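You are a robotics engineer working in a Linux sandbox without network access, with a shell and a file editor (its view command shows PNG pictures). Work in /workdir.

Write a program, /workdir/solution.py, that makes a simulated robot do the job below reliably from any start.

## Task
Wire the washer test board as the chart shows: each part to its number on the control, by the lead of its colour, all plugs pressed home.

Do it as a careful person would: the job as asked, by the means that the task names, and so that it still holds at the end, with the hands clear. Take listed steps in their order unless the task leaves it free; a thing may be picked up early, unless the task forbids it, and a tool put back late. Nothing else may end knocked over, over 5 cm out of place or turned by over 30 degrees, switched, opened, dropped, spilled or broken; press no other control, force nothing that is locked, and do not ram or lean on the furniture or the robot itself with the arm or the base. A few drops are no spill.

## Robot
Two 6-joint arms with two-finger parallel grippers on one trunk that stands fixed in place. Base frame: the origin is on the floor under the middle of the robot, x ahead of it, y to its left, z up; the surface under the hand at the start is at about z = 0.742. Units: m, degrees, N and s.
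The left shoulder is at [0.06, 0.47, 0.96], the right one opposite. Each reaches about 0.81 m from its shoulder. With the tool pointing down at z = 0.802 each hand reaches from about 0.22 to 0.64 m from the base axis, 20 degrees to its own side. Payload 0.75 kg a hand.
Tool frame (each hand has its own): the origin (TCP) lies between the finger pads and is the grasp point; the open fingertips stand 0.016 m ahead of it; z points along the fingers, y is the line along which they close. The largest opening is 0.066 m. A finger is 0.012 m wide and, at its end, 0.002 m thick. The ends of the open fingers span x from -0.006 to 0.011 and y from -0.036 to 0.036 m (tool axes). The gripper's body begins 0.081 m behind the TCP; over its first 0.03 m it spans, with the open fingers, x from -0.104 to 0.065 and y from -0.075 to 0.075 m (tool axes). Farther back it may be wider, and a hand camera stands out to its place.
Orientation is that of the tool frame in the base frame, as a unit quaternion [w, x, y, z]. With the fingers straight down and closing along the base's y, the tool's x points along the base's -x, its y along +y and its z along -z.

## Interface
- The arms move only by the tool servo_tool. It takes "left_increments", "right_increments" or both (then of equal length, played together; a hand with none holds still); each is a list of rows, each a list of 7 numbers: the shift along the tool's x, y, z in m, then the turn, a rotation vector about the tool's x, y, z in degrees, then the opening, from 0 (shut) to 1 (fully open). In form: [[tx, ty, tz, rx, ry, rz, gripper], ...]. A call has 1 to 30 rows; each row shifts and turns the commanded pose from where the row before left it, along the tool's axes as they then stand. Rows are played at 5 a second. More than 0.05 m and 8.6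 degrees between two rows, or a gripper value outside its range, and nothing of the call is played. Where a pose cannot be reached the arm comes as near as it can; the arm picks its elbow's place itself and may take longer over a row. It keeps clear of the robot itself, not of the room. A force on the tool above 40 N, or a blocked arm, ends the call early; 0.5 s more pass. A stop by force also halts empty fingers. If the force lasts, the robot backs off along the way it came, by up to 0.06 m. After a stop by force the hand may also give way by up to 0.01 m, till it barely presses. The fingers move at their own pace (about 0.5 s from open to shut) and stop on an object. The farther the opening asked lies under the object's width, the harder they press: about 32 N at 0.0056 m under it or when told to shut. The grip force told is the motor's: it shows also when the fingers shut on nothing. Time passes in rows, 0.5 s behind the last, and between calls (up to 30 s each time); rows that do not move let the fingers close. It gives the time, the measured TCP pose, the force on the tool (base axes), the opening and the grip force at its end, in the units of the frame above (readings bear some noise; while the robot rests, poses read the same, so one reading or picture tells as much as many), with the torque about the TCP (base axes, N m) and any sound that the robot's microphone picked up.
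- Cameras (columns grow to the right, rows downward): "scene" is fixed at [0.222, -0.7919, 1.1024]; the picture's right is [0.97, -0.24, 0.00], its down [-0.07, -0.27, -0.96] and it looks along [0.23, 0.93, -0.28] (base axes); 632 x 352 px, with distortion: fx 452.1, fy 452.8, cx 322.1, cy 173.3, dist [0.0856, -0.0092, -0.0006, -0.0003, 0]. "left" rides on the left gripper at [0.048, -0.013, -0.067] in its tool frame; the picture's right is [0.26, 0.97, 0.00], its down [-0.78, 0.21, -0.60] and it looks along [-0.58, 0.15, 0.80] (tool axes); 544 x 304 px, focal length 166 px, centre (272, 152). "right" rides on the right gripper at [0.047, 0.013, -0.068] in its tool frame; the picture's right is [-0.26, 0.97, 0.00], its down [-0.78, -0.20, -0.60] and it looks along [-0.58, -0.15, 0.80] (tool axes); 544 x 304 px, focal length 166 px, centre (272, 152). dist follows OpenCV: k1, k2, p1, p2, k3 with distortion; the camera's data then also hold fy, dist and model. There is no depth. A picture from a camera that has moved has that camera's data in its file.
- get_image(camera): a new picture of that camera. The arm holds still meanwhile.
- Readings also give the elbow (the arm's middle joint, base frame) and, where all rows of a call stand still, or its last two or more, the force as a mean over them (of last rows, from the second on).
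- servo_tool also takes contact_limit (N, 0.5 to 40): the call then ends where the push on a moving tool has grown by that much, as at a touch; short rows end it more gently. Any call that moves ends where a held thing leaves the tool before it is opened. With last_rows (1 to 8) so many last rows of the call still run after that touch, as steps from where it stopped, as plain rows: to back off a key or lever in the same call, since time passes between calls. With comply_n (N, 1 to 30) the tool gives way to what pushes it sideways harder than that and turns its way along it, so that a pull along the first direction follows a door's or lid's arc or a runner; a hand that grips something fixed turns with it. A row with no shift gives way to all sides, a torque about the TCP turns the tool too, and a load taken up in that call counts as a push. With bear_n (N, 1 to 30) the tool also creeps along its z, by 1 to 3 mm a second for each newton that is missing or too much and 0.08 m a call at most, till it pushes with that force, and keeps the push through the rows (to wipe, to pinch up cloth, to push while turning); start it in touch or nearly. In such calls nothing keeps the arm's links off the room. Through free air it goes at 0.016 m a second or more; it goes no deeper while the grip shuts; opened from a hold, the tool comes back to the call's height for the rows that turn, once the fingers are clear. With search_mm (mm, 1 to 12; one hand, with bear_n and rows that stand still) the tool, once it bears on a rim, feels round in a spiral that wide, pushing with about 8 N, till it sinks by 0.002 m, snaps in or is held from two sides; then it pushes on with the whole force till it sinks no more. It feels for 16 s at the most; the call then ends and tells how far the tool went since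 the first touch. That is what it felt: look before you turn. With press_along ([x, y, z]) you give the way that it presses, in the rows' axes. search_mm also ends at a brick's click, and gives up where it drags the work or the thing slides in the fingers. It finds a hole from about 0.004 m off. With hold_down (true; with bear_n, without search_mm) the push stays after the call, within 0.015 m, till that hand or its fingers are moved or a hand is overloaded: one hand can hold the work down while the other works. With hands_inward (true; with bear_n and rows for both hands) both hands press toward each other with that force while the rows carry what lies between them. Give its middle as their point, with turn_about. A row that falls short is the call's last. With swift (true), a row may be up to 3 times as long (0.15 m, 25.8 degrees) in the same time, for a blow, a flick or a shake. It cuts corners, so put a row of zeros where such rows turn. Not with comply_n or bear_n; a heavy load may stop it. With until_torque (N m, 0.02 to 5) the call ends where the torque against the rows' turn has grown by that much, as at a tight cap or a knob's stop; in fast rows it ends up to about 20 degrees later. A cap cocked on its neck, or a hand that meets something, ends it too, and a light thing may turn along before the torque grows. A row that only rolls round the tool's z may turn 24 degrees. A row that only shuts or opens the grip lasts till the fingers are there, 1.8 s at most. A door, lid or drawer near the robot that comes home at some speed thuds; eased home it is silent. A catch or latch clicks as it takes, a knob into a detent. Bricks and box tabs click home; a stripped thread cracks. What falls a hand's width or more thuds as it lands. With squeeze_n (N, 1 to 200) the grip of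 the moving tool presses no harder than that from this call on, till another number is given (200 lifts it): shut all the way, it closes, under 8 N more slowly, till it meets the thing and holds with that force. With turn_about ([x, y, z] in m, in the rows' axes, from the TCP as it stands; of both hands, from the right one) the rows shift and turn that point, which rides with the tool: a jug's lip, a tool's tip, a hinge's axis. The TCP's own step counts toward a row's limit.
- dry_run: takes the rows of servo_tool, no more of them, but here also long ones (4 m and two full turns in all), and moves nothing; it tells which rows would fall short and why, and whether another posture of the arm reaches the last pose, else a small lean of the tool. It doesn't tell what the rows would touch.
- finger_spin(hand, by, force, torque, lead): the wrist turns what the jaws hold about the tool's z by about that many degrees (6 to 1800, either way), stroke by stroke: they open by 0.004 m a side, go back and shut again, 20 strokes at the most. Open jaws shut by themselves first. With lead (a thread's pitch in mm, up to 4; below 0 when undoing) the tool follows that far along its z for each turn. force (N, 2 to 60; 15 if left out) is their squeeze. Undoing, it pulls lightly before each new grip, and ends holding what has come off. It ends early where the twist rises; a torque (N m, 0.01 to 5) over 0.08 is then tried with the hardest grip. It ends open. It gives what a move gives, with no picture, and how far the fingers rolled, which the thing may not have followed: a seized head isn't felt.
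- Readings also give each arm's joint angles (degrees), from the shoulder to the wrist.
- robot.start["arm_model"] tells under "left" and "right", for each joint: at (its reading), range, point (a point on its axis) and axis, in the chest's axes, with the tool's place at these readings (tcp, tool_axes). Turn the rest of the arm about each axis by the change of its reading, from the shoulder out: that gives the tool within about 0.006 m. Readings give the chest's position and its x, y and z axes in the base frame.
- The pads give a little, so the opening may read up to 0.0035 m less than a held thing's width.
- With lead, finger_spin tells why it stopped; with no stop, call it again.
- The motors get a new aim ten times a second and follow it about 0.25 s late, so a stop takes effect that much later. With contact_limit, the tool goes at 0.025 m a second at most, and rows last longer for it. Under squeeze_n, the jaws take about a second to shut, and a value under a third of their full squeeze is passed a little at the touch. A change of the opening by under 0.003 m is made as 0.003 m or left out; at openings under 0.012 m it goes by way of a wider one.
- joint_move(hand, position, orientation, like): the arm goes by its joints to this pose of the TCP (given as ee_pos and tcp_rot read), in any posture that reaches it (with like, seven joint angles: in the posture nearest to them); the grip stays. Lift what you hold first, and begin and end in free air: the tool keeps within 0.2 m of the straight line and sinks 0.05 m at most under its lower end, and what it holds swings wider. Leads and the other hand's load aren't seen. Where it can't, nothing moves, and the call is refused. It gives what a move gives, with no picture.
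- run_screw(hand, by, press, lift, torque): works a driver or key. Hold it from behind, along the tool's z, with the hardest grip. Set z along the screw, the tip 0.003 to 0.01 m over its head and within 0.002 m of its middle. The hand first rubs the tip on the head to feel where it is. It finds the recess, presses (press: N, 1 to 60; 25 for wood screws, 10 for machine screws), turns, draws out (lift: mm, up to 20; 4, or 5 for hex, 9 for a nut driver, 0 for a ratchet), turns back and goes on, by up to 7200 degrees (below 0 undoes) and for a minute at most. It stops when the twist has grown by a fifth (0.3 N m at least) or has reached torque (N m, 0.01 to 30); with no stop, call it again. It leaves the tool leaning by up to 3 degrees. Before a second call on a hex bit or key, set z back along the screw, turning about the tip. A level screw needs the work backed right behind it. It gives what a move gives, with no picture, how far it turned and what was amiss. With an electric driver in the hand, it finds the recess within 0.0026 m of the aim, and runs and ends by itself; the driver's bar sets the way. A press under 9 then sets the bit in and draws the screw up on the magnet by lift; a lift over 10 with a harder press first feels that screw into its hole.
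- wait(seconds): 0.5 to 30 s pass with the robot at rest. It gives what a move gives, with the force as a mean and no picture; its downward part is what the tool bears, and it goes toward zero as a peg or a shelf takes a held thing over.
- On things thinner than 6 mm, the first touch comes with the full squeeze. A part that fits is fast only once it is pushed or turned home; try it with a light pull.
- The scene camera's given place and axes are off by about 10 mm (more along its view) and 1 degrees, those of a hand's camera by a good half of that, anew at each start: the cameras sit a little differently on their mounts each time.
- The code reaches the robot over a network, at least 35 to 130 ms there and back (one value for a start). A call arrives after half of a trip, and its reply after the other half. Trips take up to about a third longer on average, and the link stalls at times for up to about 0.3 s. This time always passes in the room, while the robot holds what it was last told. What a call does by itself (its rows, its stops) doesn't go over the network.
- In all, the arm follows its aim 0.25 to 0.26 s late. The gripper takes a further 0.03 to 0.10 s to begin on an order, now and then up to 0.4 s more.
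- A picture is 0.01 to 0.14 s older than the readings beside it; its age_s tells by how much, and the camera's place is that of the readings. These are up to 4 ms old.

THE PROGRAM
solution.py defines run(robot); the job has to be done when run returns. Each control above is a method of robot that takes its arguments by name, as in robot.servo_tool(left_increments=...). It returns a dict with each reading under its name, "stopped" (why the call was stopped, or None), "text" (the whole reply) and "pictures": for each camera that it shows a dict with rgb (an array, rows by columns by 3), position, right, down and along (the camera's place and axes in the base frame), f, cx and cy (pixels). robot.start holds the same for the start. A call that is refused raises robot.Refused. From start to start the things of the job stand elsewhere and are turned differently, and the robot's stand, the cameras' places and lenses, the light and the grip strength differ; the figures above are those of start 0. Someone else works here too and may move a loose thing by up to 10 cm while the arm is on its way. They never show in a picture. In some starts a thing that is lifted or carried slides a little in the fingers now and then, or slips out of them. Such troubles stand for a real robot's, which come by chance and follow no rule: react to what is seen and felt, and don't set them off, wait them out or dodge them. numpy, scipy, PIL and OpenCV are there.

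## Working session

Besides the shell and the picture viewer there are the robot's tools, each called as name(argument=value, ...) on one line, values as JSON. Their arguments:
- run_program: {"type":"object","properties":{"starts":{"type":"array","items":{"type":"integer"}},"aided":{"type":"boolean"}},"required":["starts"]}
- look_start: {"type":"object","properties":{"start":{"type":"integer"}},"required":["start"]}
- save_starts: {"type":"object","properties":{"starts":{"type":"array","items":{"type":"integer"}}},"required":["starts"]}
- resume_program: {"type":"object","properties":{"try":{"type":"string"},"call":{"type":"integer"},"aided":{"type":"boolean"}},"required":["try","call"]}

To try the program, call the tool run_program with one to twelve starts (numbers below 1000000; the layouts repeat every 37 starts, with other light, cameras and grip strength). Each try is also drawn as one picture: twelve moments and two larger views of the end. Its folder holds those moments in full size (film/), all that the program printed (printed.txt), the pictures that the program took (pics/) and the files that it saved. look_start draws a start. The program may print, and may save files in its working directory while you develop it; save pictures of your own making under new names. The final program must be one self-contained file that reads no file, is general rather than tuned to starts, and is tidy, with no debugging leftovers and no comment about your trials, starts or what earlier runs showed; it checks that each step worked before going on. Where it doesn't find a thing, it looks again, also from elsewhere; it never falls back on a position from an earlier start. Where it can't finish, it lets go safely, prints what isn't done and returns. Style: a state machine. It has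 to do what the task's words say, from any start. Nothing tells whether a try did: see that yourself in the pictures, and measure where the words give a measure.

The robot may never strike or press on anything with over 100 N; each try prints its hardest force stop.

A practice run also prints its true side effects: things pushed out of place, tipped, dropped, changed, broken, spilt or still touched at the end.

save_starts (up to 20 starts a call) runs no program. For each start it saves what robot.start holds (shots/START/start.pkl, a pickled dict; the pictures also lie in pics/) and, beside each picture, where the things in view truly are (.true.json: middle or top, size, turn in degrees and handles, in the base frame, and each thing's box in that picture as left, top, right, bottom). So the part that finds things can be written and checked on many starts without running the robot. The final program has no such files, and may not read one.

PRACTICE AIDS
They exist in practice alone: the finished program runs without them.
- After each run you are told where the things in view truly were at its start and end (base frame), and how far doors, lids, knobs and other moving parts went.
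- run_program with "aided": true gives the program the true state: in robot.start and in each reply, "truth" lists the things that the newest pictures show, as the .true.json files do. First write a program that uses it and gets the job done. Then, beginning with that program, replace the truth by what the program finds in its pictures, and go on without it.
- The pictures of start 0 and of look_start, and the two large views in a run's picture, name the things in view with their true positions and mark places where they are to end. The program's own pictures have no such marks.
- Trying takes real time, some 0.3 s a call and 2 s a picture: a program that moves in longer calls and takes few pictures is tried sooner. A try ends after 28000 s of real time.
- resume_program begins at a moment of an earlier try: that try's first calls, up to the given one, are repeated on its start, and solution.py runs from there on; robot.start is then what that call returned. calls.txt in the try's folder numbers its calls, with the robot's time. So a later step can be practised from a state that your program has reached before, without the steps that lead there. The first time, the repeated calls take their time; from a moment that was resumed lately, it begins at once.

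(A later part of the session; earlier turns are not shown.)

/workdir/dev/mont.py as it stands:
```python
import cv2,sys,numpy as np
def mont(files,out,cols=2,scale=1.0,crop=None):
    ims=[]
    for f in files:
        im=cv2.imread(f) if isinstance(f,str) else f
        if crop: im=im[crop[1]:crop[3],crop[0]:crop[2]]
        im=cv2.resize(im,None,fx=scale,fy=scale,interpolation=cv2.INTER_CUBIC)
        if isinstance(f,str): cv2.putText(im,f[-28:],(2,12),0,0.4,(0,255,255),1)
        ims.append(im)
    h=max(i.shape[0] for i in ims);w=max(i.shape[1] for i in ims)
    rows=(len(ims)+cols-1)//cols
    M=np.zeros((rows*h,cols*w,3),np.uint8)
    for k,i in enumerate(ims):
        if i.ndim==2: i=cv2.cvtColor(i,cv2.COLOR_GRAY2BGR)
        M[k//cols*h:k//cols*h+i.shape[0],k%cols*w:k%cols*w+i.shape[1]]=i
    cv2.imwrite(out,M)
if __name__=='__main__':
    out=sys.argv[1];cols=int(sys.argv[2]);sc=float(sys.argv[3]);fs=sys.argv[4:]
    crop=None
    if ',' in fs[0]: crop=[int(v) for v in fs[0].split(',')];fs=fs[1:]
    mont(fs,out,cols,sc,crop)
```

View /workdir/view/a.png

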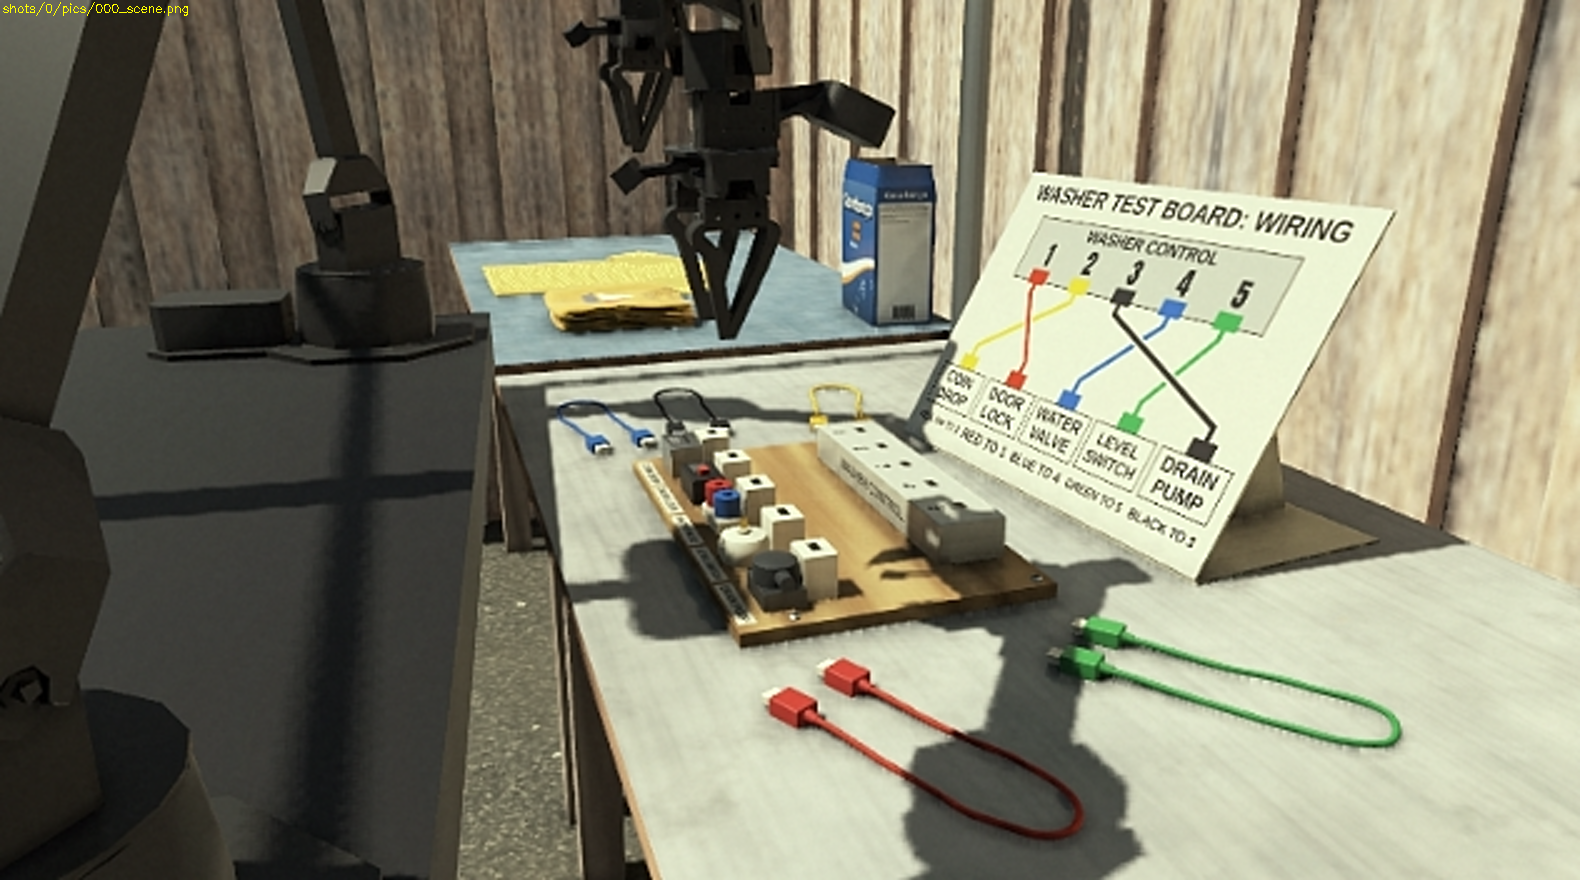

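View /workdir/view/b.png

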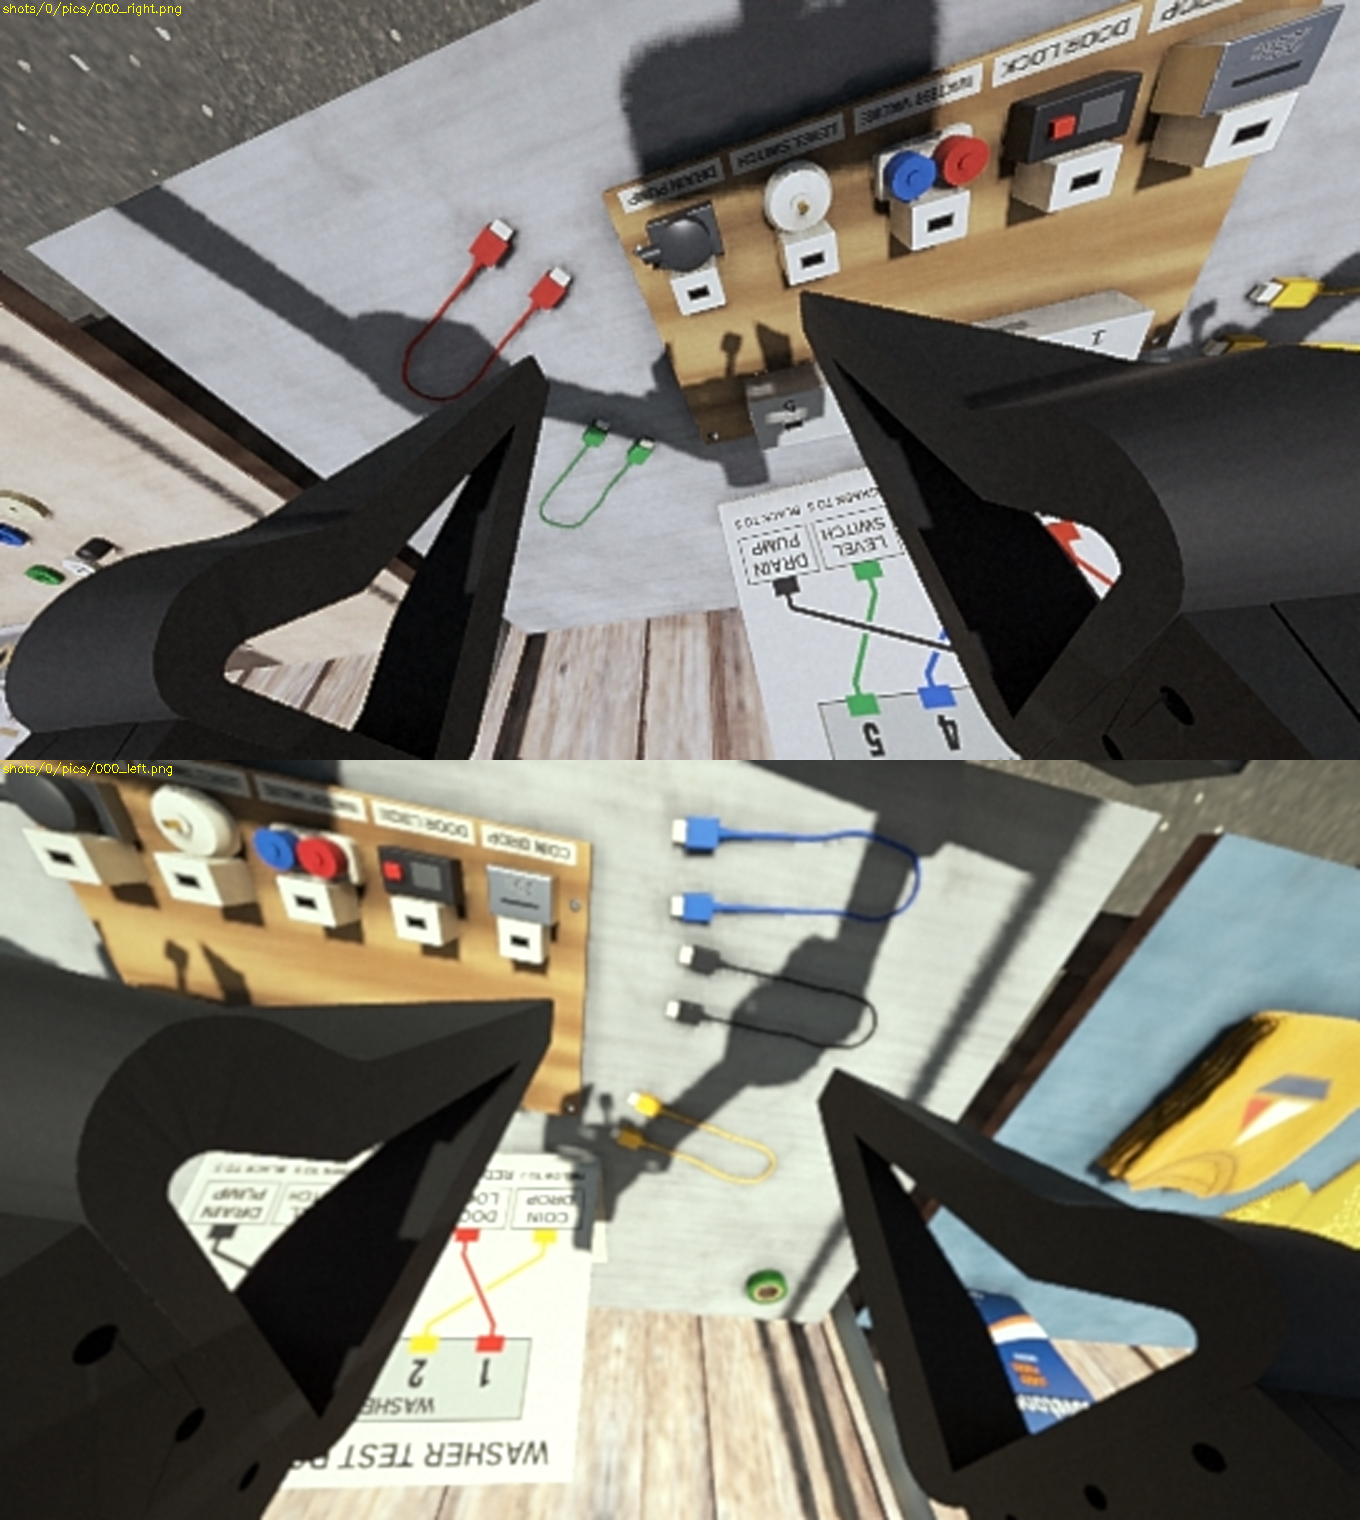

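View /workdir/view/c.png

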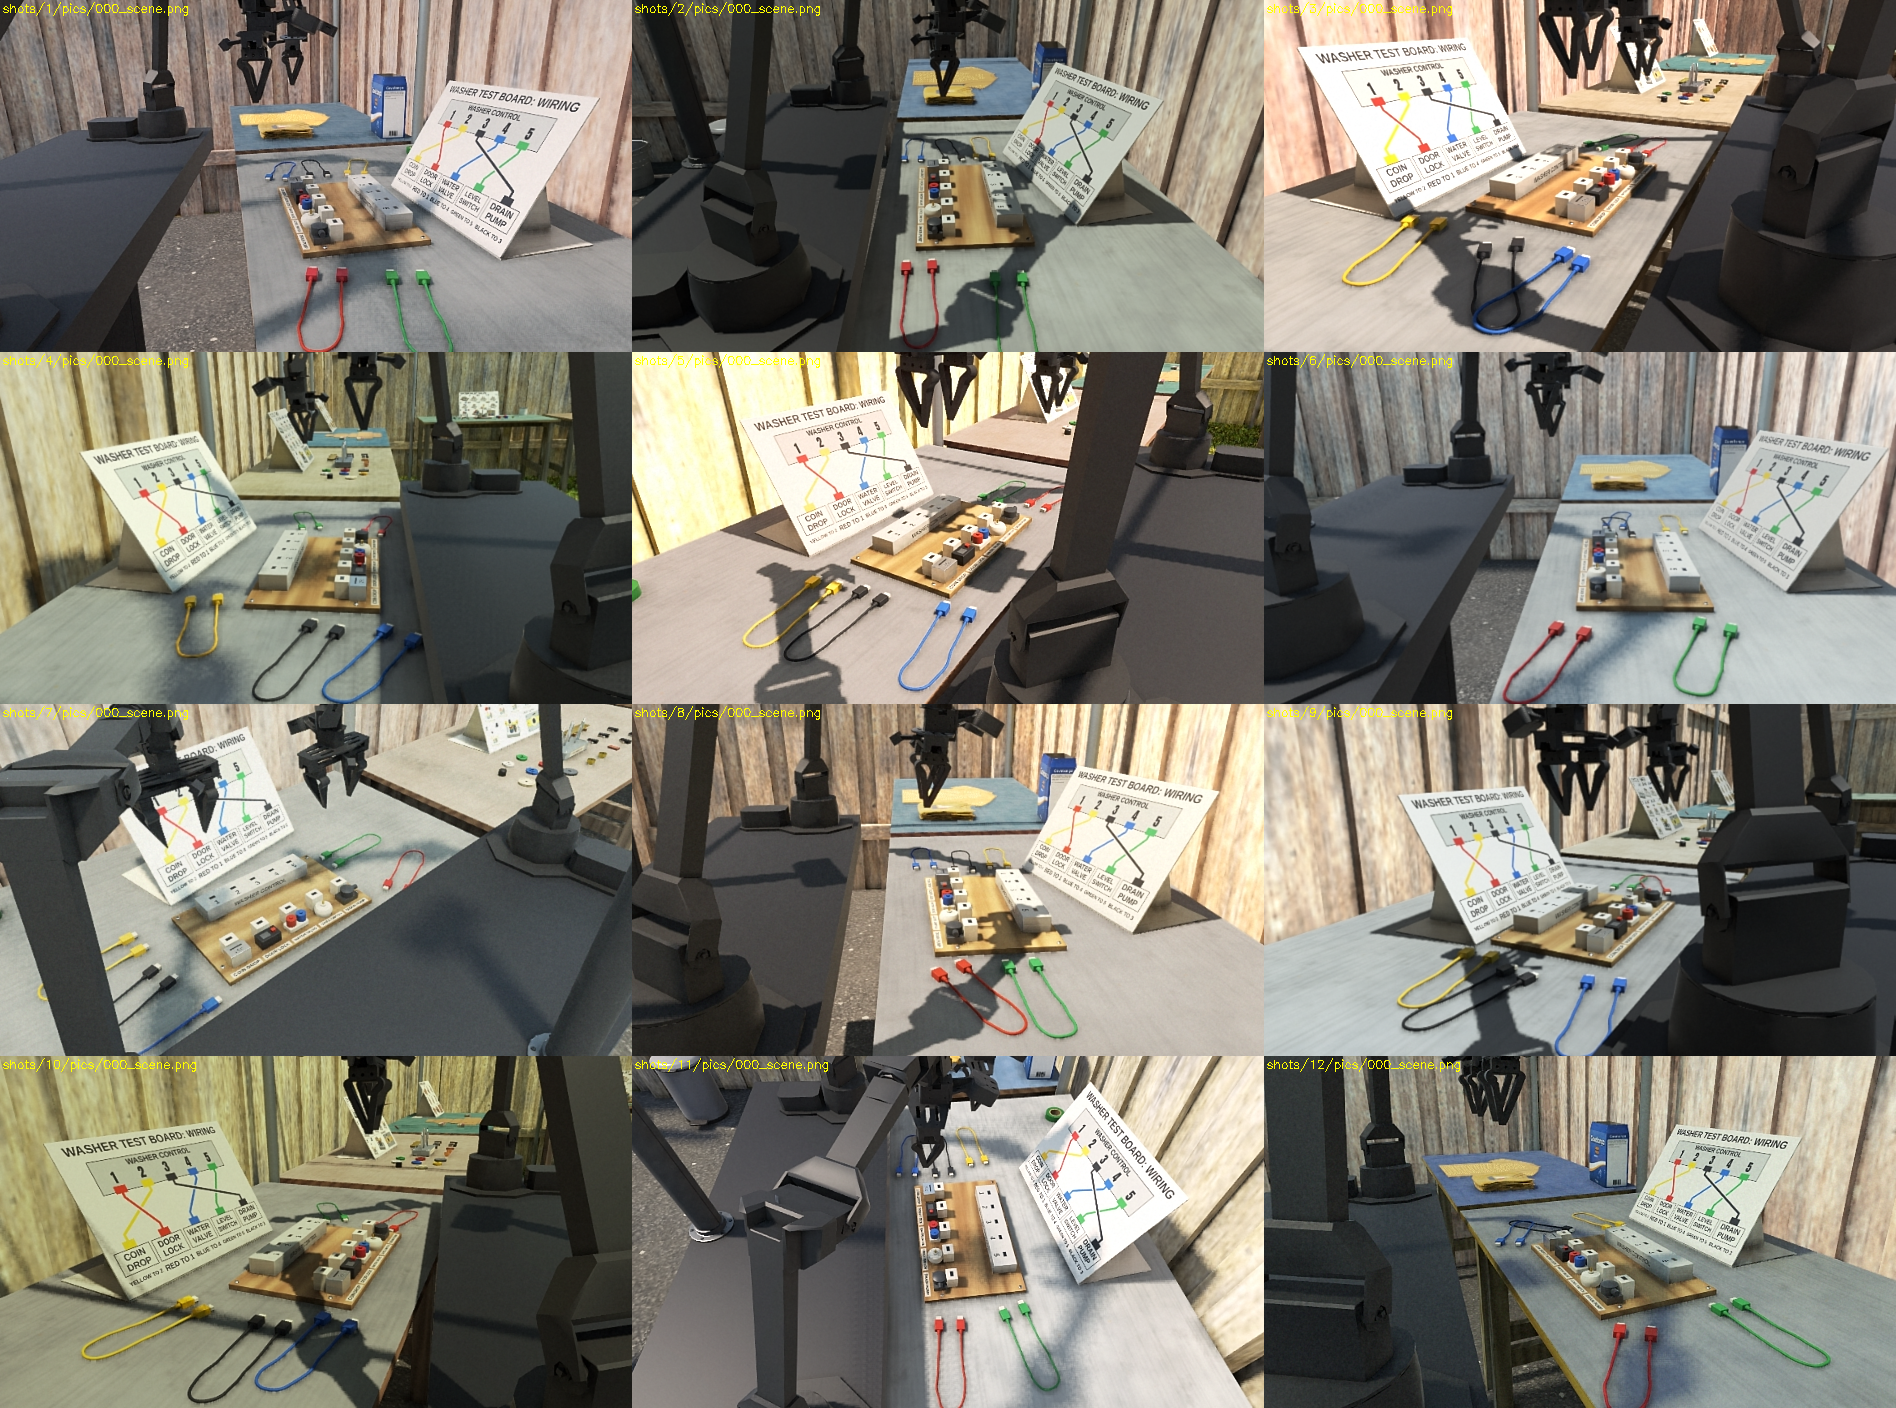

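```bash
cd /workdir; python3 dev/mont.py view/c.png 4 0.75 shots/{13..36}/pics/000_scene.png
cat > dev/lay.py <<'E'
import json,pickle,numpy as np
for s in range(40):
    T={}
    for c in ['scene','left','right']:
        for t in json.load(open(f'shots/{s}/pics/000_{c}.true.json'))['things']:
            T[(t['name'],tuple(t['centre']))]=t
    d=pickle.load(open(f'shots/{s}/start.pkl','rb'))
    out=f'{s:2d} '
    for col in ['yellow','black','blue','red','green']:
        P=[t for k,t in T.items() if k[0]==col+' plug']
        if P:
            c=np.mean([p['centre'] for p in P],0)
            out+=f"{col[:3]}{len(P)} {c[0]:.2f},{c[1]:5.2f} {P[0]['yaw']:5.0f}|"
    out+=f" z{c[2]:.3f} "+str(set(k[0] for k in T if 'plug' not in k[0] and 'lead' not in k[0]) or '')+' L'+str(np.round(d['left_ee_pos'],2))+' R'+str(np.round(d['right_ee_pos'],2))
    print(out)
E
python3 dev/lay.py
```

```text
 0 yel2 0.54, 0.34   168|bla2 0.39, 0.36  -179|blu2 0.30, 0.33  -167|red2 0.38,-0.20    32|gre2 0.56,-0.18    45| z0.748  L[0.33 0.32 1.05] R[ 0.34 -0.07  0.97]
 1 yel2 0.60, 0.33   166|bla2 0.49, 0.34  -176|blu2 0.38, 0.33   169|red2 0.45,-0.22   -11|gre2 0.57,-0.24    -7| z0.739  L[0.43 0.32 1.01] R[ 0.35 -0.04  1.01]
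 2 yel2 0.47, 0.18   177|bla2 0.38, 0.18  -171|blu2 0.26, 0.19   177|red2 0.27,-0.31     0|gre2 0.43,-0.36    -7| z0.736 {'wiring chart'} L[0.34 0.1  1.04] R[ 0.33 -0.12  1.03]
 3 yel2 0.60, 0.30  -168|bla2 0.44, 0.33  -158|blu2 0.33, 0.32   179|red2 0.39,-0.23    -5|gre2 0.51,-0.24   -19| z0.737 {'wiring chart'} L[0.33 0.3  1.  ] R[ 0.35 -0.05  0.95]
 4 yel2 0.55, 0.10  -164|bla2 0.33, 0.18   161|blu2 0.21, 0.19   151|red1 0.23,-0.32   -11|gre2 0.43,-0.36    18| z0.750 {'wiring chart'} L[0.27 0.1  1.07] R[ 0.42 -0.25  1.01]
 5 yel2 0.55, 0.31  -174|bla2 0.45, 0.30   178|blu2 0.30, 0.26  -170|red2 0.34,-0.24    -8|gre2 0.46,-0.21    -5| z0.748  L[0.32 0.28 1.09] R[ 0.28 -0.08  1.05]
 6 yel2 0.65, 0.23   174|bla2 0.50, 0.21  -177|blu2 0.49, 0.29   165|red2 0.36,-0.28   -24|gre2 0.59,-0.28   -28| z0.738  L[0.33 0.13 1.02] R[ 0.32 -0.14  1.06]
 7 yel2 0.52, 0.29  -179|bla2 0.40, 0.29  -168|blu1 0.28, 0.26  -179|red2 0.26,-0.25    22|gre2 0.45,-0.22    -1| z0.737 {'wiring chart'} L[0.37 0.2  1.03] R[ 0.34 -0.11  1.  ]
 8 yel2 0.56, 0.28   173|bla2 0.46, 0.26   175|blu2 0.36, 0.31  -179|red2 0.36,-0.23    25|gre2 0.48,-0.23     2| z0.756 {'wiring chart'} L[0.38 0.24 1.  ] R[ 0.33 -0.12  1.03]
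 9 yel2 0.54, 0.23  -172|bla2 0.44, 0.26   168|blu2 0.31, 0.23  -164|red2 0.41,-0.30    30|gre2 0.51,-0.30     3| z0.739 {'wiring chart'} L[0.37 0.19 1.  ] R[ 0.33 -0.12  0.99]
10 yel2 0.57, 0.13   152|bla2 0.42, 0.16   171|blu2 0.32, 0.13   163|red2 0.31,-0.35   -18|gre2 0.45,-0.39    24| z0.753  L[0.28 0.05 1.05] R[ 0.34 -0.24  1.09]
11 yel2 0.44, 0.29  -172|bla2 0.33, 0.25  -178|blu2 0.23, 0.26   173|red2 0.31,-0.24    -4|gre2 0.46,-0.22    14| z0.736 {'wiring chart'} L[0.41 0.23 0.99] R[ 0.28 -0.06  1.08]
12 yel2 0.62, 0.25  -163|bla2 0.47, 0.25  -146|blu2 0.32, 0.21   152|red2 0.42,-0.27   -31|gre2 0.61,-0.25     5| z0.756  L[0.26 0.12 1.08] R[ 0.27 -0.11  1.08]
13 yel2 0.48, 0.21  -177|bla2 0.38, 0.24   171|blu2 0.28, 0.27   176|red2 0.27,-0.27   -11|gre2 0.45,-0.31   -25| z0.745 {'wiring chart'} L[0.44 0.28 1.01] R[ 0.28 -0.07  1.06]
14 yel2 0.52, 0.28  -156|bla2 0.38, 0.31  -179|blu1 0.24, 0.26   177|red2 0.31,-0.21    -3|gre2 0.41,-0.27    10| z0.748 {'wiring chart'} L[0.41 0.24 0.99] R[ 0.28 -0.05  1.06]
15 yel2 0.55, 0.27   163|bla2 0.34, 0.31  -159|blu2 0.21, 0.26   175|red2 0.27,-0.25    23|gre2 0.50,-0.23    43| z0.740 {'wiring chart'} L[0.42 0.34 1.  ] R[ 0.35 -0.03  0.96]
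16 yel2 0.54, 0.23  -161|bla2 0.42, 0.25   176|blu2 0.33, 0.27   165|red2 0.41,-0.30    14|gre2 0.58,-0.24    15| z0.756 {'wiring chart'} L[0.38 0.24 1.02] R[ 0.39 -0.16  0.97]
17 yel2 0.63, 0.15  -169|bla2 0.51, 0.15   174|blu2 0.37, 0.20   172|red2 0.36,-0.31    20|gre2 0.49,-0.35   -27| z0.744 {'wiring chart'} L[0.38 0.18 1.01] R[ 0.37 -0.2   1.04]
18 yel2 0.64, 0.24   156|bla2 0.42, 0.28  -142|blu2 0.32, 0.24   176|red2 0.46,-0.29   -25|gre2 0.51,-0.24     4| z0.736  L[0.39 0.26 0.99] R[ 0.33 -0.13  1.03]
19 yel2 0.53, 0.34   170|bla2 0.44, 0.34  -149|blu2 0.30, 0.35   163|red2 0.32,-0.18    -7|gre2 0.52,-0.20    30| z0.749 {'wiring chart'} L[0.38 0.37 1.  ] R[ 0.35 -0.04  0.99]
20 yel2 0.58, 0.27  -167|bla2 0.47, 0.27  -166|blu2 0.37, 0.30  -150|red2 0.35,-0.23   -16|gre2 0.59,-0.25    37| z0.749  L[0.33 0.26 1.09] R[ 0.28 -0.06  1.06]
21 yel2 0.68, 0.20  -169|bla2 0.53, 0.20   167|blu2 0.39, 0.21  -160|red2 0.39,-0.31    12|gre2 0.60,-0.29    20| z0.754  L[0.36 0.21 1.  ] R[ 0.33 -0.14  1.01]
22 yel2 0.55, 0.39  -147|bla2 0.44, 0.38   168|blu2 0.33, 0.34  -137|red2 0.45,-0.20   -21|gre2 0.65,-0.14    -7| z0.753  L[0.38 0.35 1.01] R[ 0.29 -0.01  1.05]
23 yel2 0.48, 0.32   179|bla2 0.36, 0.32  -171|blu2 0.24, 0.33  -167|red2 0.38,-0.21    42|gre2 0.50,-0.22   -32| z0.751 {'wiring chart'} L[0.34 0.24 1.06] R[ 0.29 -0.02  1.04]
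24 yel2 0.53, 0.26   175|bla2 0.35, 0.27   163|blu2 0.23, 0.27   153|red2 0.31,-0.26   -24|gre2 0.53,-0.23   -20| z0.750 {'wiring chart'} L[0.38 0.26 1.05] R[ 0.28 -0.07  1.06]
25 yel2 0.59, 0.26  -167|bla2 0.48, 0.25  -167|blu2 0.28, 0.25   159|red2 0.33,-0.28    39|gre2 0.58,-0.24    28| z0.753  L[0.33 0.25 1.07] R[ 0.34 -0.09  1.01]
26 yel2 0.51, 0.16   179|bla2 0.41, 0.17   177|blu2 0.29, 0.17  -157|red2 0.36,-0.33    13|gre2 0.46,-0.36    10| z0.741 {'wiring chart'} L[0.33 0.13 1.03] R[ 0.31 -0.17  1.09]
27 yel2 0.63, 0.13   164|bla2 0.51, 0.16   160|blu2 0.39, 0.16  -179|red2 0.31,-0.29   -16|gre2 0.45,-0.32   -18| z0.756  L[0.34 0.11 1.04] R[ 0.33 -0.13  1.03]
28 yel2 0.50, 0.30  -156|bla2 0.41, 0.27  -175|blu2 0.32, 0.26  -179|red2 0.33,-0.25   -11|gre2 0.43,-0.28    22| z0.744 {'wiring chart'} L[0.43 0.33 1.03] R[ 0.28 -0.06  1.06]
29 yel2 0.47, 0.30   155|bla2 0.39, 0.24  -178|blu2 0.26, 0.20   153|red2 0.31,-0.25     1|gre2 0.50,-0.25    -3| z0.738 {'wiring chart'} L[0.36 0.2  1.  ] R[ 0.27 -0.1   1.06]
30 yel2 0.54, 0.22   172|bla2 0.41, 0.23  -171|blu2 0.31, 0.22  -154|red2 0.36,-0.28   -22|gre2 0.50,-0.29     5| z0.743  L[0.36 0.21 1.02] R[ 0.28 -0.08  1.06]
31 yel2 0.49, 0.16  -167|bla2 0.37, 0.13   175|blu2 0.26, 0.16  -159|red2 0.30,-0.38   -24|gre2 0.48,-0.37    15| z0.746  L[0.33 0.11 1.03] R[ 0.35 -0.23  1.07]
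32 yel2 0.59, 0.17   171|bla2 0.38, 0.18  -151|blu2 0.29, 0.23  -151|red2 0.38,-0.35     4|gre2 0.49,-0.32     4| z0.746  L[0.33 0.12 1.04] R[ 0.32 -0.16  1.06]
33 yel2 0.57, 0.36   178|bla2 0.46, 0.35   174|blu2 0.31, 0.27  -162|red2 0.41,-0.20   -21|gre2 0.58,-0.22     7| z0.744 {'wiring chart'} L[0.43 0.33 1.03] R[ 0.35 -0.04  0.96]
34 yel2 0.57, 0.35  -163|bla2 0.40, 0.39  -178|blu2 0.27, 0.34  -175|red2 0.36,-0.18   -20|gre2 0.52,-0.16    -2| z0.748  L[0.34 0.32 0.99] R[0.29 0.02 1.  ]
35 yel2 0.60, 0.29   168|bla2 0.46, 0.26   180|blu2 0.36, 0.29   159|red2 0.44,-0.23     1|gre2 0.57,-0.25    -7| z0.741  L[0.36 0.21 1.03] R[ 0.34 -0.1   1.04]
36 yel2 0.51, 0.41  -178|bla2 0.39, 0.35  -160|blu2 0.32, 0.40  -177|red2 0.39,-0.18   -27|gre2 0.59,-0.15    11| z0.738 {'wiring chart'} L[0.34 0.41 1.  ] R[0.35 0.01 0.95]
37 yel2 0.54, 0.34   168|bla2 0.39, 0.36  -179|blu2 0.30, 0.33  -167|red2 0.38,-0.20    32|gre2 0.56,-0.18    45| z0.746 {'wiring chart'} L[0.43 0.38 1.01] R[ 0.35 -0.01  0.99]
38 yel2 0.60, 0.33   166|bla2 0.49, 0.34  -176|blu2 0.38, 0.32   169|red2 0.45,-0.22   -11|gre2 0.57,-0.24    -7| z0.747  L[0.35 0.22 1.03] R[ 0.35 -0.06  0.96]
39 yel2 0.47, 0.18   177|bla2 0.38, 0.18  -171|blu2 0.26, 0.19   177|red2 0.27,-0.31     0|gre2 0.43,-0.36    -7| z0.743 {'wiring chart'} L[0.33 0.12 1.04] R[ 0.31 -0.17  1.07]
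```

View /workdir/view/c.png

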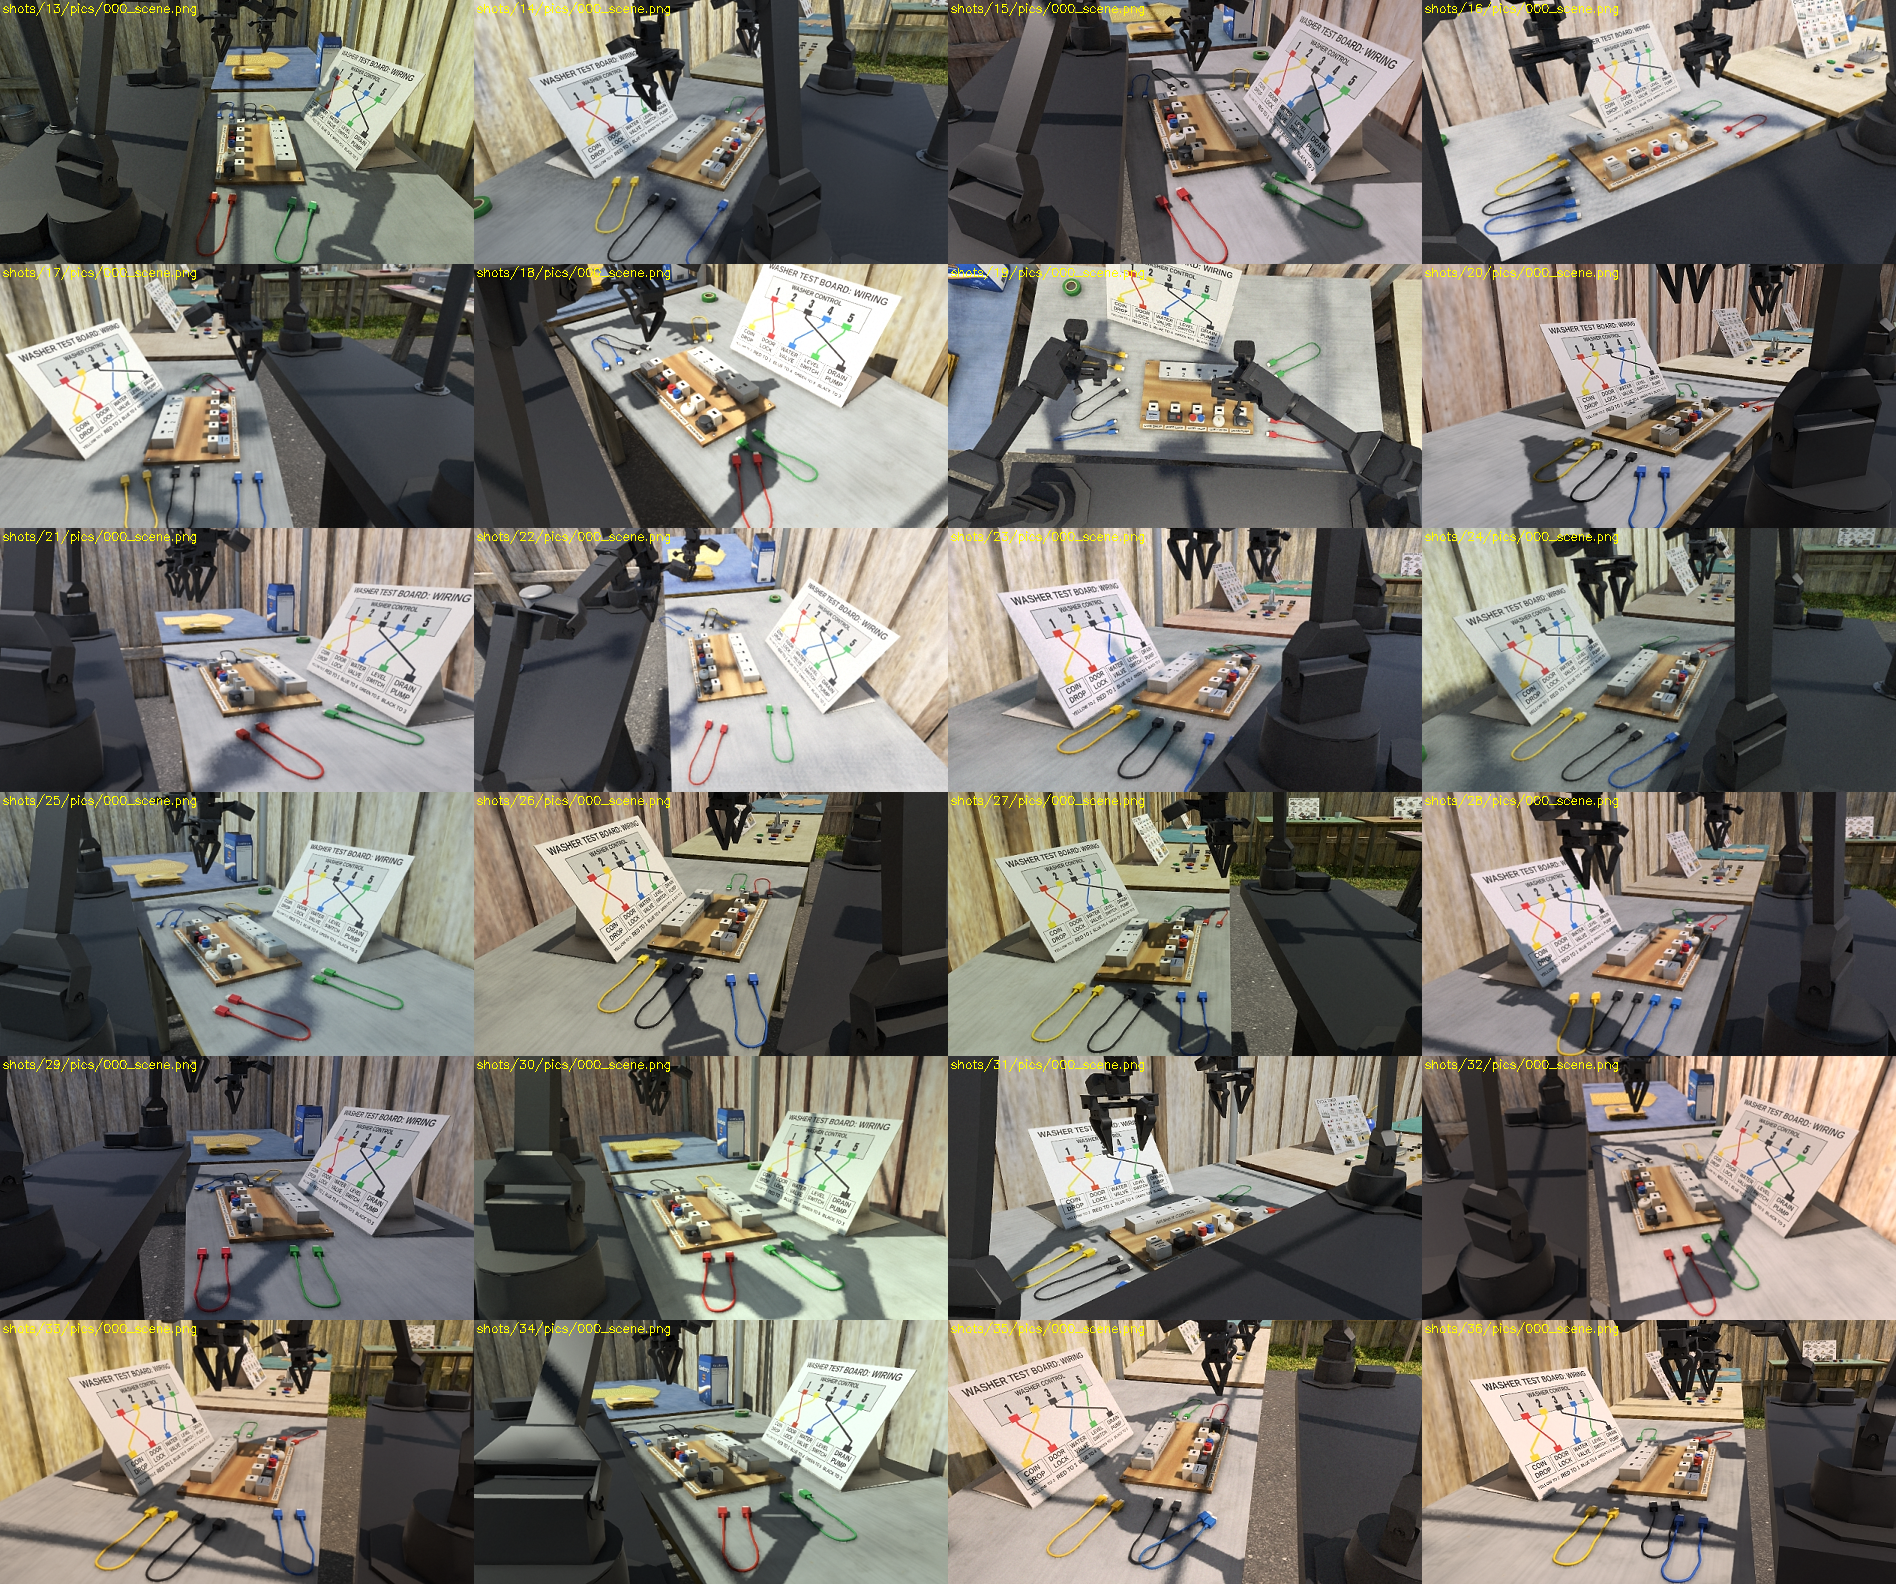

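```bash
cd /workdir; cat > dev/lib0.py <<'E'
import numpy as np, pickle, time
from scipy.spatial.transform import Rotation as Rot
def q2R(q): return Rot.from_quat([q[1],q[2],q[3],q[0]]).as_matrix()
def R2q(R):
    q=Rot.from_matrix(R).as_quat(); return [float(q[3]),float(q[0]),float(q[1]),float(q[2])]
def rot(ax,deg): return Rot.from_euler(ax,deg,degrees=True).as_matrix()
DOWN=np.diag([-1.,1,-1])
def toolR(yaw,tilt):
    # tilt>0: fingers point toward the yaw direction (camera low)
    return rot('z',yaw)@rot('y',-tilt)@DOWN
class Bot:
    def __init__(s,robot):
        s.r=robot; s.last=robot.start; s.log=[]; s.n=0
        s.cmd={h:s.pose(h) for h in ('left','right')}
        s.grip={h:1.0 if s.last[h+'_finger_gap']>0.03 else 0.0 for h in ('left','right')}
    def pose(s,h): return np.array(s.last[h+'_ee_pos']),q2R(s.last[h+'_tcp_rot'])
    def rows(s,h,p,R,step=0.04,ang=8,n=None):
        p0,R0=s.cmd[h]
        rv=Rot.from_matrix(R0.T@R).as_rotvec()
        n=n or max(1,int(np.ceil(max(np.linalg.norm(p-p0)/step,np.degrees(np.linalg.norm(rv))/ang))))
        out=[]
        for i in range(n):
            Ri=R0@Rot.from_rotvec(rv*i/n).as_matrix()
            out.append([*map(float,Ri.T@(p-p0)/n),*map(float,np.degrees(rv)/n),s.grip[h]])
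        return out
    def move(s,h,p,R,step=0.04,ang=8,hold=0,**kw):
        p=np.array(p,float)
        rows=s.rows(h,p,R,step,ang)+[[0,0,0,0,0,0,s.grip[h]]]*hold
        for i in range(0,len(rows),30):
            s.last=s.r.servo_tool(**{h+'_increments':rows[i:i+30]},**kw)
        s.cmd[h]=(p,R)
        s.rep(h)
    def rep(s,h):
        p,R=s.cmd[h]; a,A=s.pose(h)
        print(h,'t',s.last['time'],'cmd',p.round(4),'err mm',((a-p)*1000).round(1),'deg',np.degrees(Rot.from_matrix(A@R.T).as_rotvec()).round(1),'F',s.last[h+'_contact_force'],'gap',s.last[h+'_finger_gap'],'q',s.last[h+'_joint angles'],s.last['stopped'],list(s.last.get('pictures',{})))
    def pic(s,c,tag=''):
        r=s.r.get_image(camera=c); r['tag']=tag; r['cam']=c; s.log.append(r); return r
    def save(s,name='log.pkl'):
        pickle.dump(s.log,open(name,'wb'))
E
cat dev/lib0.py > solution.py; cat >> solution.py <<'E'
def run(robot):
    b=Bot(robot)
    t0=time.time()
    h='right'
    p,R=b.pose(h)
    for i in range(3): b.move(h,p,R)
    print(b.last['text']); print(b.last.keys())
    b.move(h,[0.40,0.05,0.92],toolR(0,0)); r=b.pic(h); print(r['text'],r.keys()); print(r.get('truth'))
    for i in range(2): b.move(h,*b.cmd[h])
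    b.move(h,[0.42,0.05,0.88],toolR(0,-25)); b.pic(h)
    b.move(h,[0.46,0.05,0.84],toolR(0,-25)); b.pic(h)
    b.move(h,[0.41,-0.02,0.82],toolR(0,-25)); b.pic(h); b.pic('scene')
    b.move(h,[0.52,0.02,0.82],toolR(0,-10)); b.pic(h)
    b.move(h,[0.45,0.0,0.86],toolR(0,0))
    b.move(h,[0.40,-0.18,0.84],toolR(0,0));b.pic(h)
    b.move(h,[0.39,-0.17,0.785],toolR(-58,0));b.pic(h)
    b.move(h,[0.39,-0.17,0.785],toolR(-58,30));b.pic(h);b.pic('scene')
    b.move(h,[0.39,-0.17,0.80],toolR(30,0));b.pic(h)
    b.move(h,[0.39,-0.17,0.80],toolR(122,0));b.pic(h)
    b.move(h,[0.40,-0.185,0.79],toolR(122,45));b.pic(h);b.pic('scene')
    print('real',time.time()-t0)
    b.save()
E
```

```text
(no output)
```

run_program(starts=[0], aided=true)

```text
start 0: the program ran to its end; ended at 25 s after 31 calls; force stops 0; side effects: none; picture: runs/003_start0/film.png
truly, at the start (base frame, m): yellow lead middle [0.561, 0.438, 0.744]; yellow plug middle [0.516, 0.343, 0.748], turned 168.0 degrees; yellow plug middle [0.563, 0.333, 0.748], turned 168.0 degrees; red lead middle [0.433, -0.283, 0.744]; red plug middle [0.358, -0.209, 0.748], turned 32.0 degrees; red plug middle [0.398, -0.184, 0.748], turned 32.0 degrees; blue lead middle [0.28, 0.435, 0.744]; blue plug middle [0.279, 0.329, 0.748], turned -167.0 degrees; blue plug middle [0.326, 0.34, 0.748], turned -167.0 degrees; green lead middle [0.638, -0.256, 0.744]; green plug middle [0.548, -0.2, 0.748], turned 45.0 degrees; green plug middle [0.582, -0.166, 0.748], turned 45.0 degrees; black lead middle [0.385, 0.461, 0.744]; black plug middle [0.363, 0.357, 0.748], turned -179.0 degrees; black plug middle [0.411, 0.358, 0.748], turned -179.0 degrees
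truly, at the end (base frame, m): yellow lead middle [0.561, 0.438, 0.744]; yellow plug middle [0.516, 0.343, 0.748], turned 168.0 degrees; yellow plug middle [0.563, 0.333, 0.748], turned 168.0 degrees; red lead middle [0.433, -0.283, 0.744]; red plug middle [0.358, -0.209, 0.748], turned 32.0 degrees; red plug middle [0.398, -0.184, 0.748], turned 32.0 degrees; blue lead middle [0.28, 0.435, 0.744]; blue plug middle [0.279, 0.329, 0.748], turned -167.0 degrees; blue plug middle [0.326, 0.34, 0.748], turned -167.0 degrees; green lead middle [0.638, -0.256, 0.744]; green plug middle [0.548, -0.2, 0.748], turned 45.0 degrees; green plug middle [0.582, -0.166, 0.748], turned 45.0 degrees; black lead middle [0.385, 0.461, 0.744]; black plug middle [0.363, 0.357, 0.748], turned -179.0 degrees; black plug middle [0.411, 0.358, 0.748], turned -179.0 degrees
lack plug', 'centre': [0.411, 0.358, 0.748], 'size': [0.018, 0.012, 0.041], 'yaw': -179.0, 'tilt': 90, 'foot_top_z': [0.742, 0.754]}, {'name': 'wiring chart', 'centre': [0.737, 0.121, 0.874], 'size': [0.42, 0.193, 0.265], 'yaw': -78.0, 'tilt': 0, 'foot_top_z': [0.742, 1.007]}]
right t 4.7 cmd [0.4  0.05 0.92] err mm [-17.4 -41.2  18. ] deg [-0.2  0.1  0.3] F [-3.8, -5.3, 0.5] gap 0.066 q [56.0, 58.7, 0.0, 17.3, 0.0, 104.3, 55.7] None []
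right t 5.5 cmd [0.4  0.05 0.92] err mm [-17.4 -41.2  18. ] deg [-0.2  0.1  0.3] F [-3.3, -6.4, 0.0] gap 0.066 q [56.0, 58.7, 0.0, 17.3, 0.0, 104.3, 55.7] None []
right t 6.2 cmd [0.42 0.05 0.88] err mm [-40.1 -40.4  55.9] deg [ -0.2 -23.9   0.6] F [-2.0, -2.5, 0.3] gap 0.066 q [56.0, 60.5, 0.0, 14.2, 0.8, 106.3, 55.7] None []
right t 7.1 cmd [0.46 0.05 0.84] err mm [-78.3 -41.8  94.1] deg [ -0.4 -23.9   0.4] F [-2.6, -2.3, 0.2] gap 0.066 q [55.8, 60.7, 0.0, 14.1, 0.8, 106.3, 55.7] None []
right t 8.6 cmd [ 0.41 -0.02  0.82] err mm [-64.  -41.1  67.1] deg [ -1.  -23.4   0.5] F [4.1, 6.1, 0.0] gap 0.066 q [54.7, 34.3, 0.0, 72.7, 0.8, 74.8, 54.3] None []
right t 9.9 cmd [0.52 0.02 0.82] err mm [-76.3 -44.  118.3] deg [ -0.  -23.2  -0.1] F [-7.0, -8.4, -2.2] gap 0.066 q [52.8, 47.0, 0.0, 40.7, -10.5, 84.4, 53.2] None []
right t 11.1 cmd [0.45 0.   0.86] err mm [-83.7 -44.4  81.9] deg [ -0.7 -22.8   0.6] F [3.7, 6.6, -0.5] gap 0.066 q [61.8, 28.1, 0.0, 75.6, -22.1, 67.3, 68.2] None []
right t 12.7 cmd [ 0.4  -0.18  0.84] err mm [-70.9 -44.3  67.4] deg [  0.  -23.4  -0.2] F [2.8, 3.3, -1.0] gap 0.066 q [52.3, 0.6, 0.0, 123.6, -26.7, 44.4, 69.9] None []
right t 14.9 cmd [ 0.39  -0.17   0.785] err mm [-49.9 -42.8  72.9] deg [ -0.  -23.9   0.7] F [-1.1, -1.5, 1.6] gap 0.066 q [52.2, 9.2, 0.0, 124.1, -32.6, 35.9, 134.3] None []
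right t 16.4 cmd [ 0.39  -0.17   0.785] err mm [-48.1 -45.6  70.8] deg [  0.6 -23.4   0.4] F [-1.5, -4.3, 0.8] gap 0.066 q [64.1, 22.6, 0.0, 114.4, -52.1, 64.5, 160.1] None []
right t 19.5 cmd [ 0.39 -0.17  0.8 ] err mm [-57.5 -43.9  62.5] deg [ -0.6 -23.5   0.4] F [-0.7, 0.0, -3.7] gap 0.066 q [53.2, 8.1, 0.0, 124.5, -32.0, 37.8, 46.6] None []
right t 22.5 cmd [ 0.39 -0.17  0.8 ] err mm [-55.3 -44.4  65.1] deg [ -0.  -23.4  -0.1] F [0.6, 2.0, -2.2] gap 0.066 q [52.6, 7.7, 0.0, 124.4, -31.2, 37.5, -46.1] None []
right t 24.4 cmd [ 0.4   -0.185  0.79 ] err mm [-53.6 -43.5  73.7] deg [  0.1 -23.9   0.4] F [-4.7, -1.3, 0.8] gap 0.066 q [22.2, 11.4, 0.0, 125.6, 53.9, 45.5, -148.4] None []
real 19.509824991226196
```

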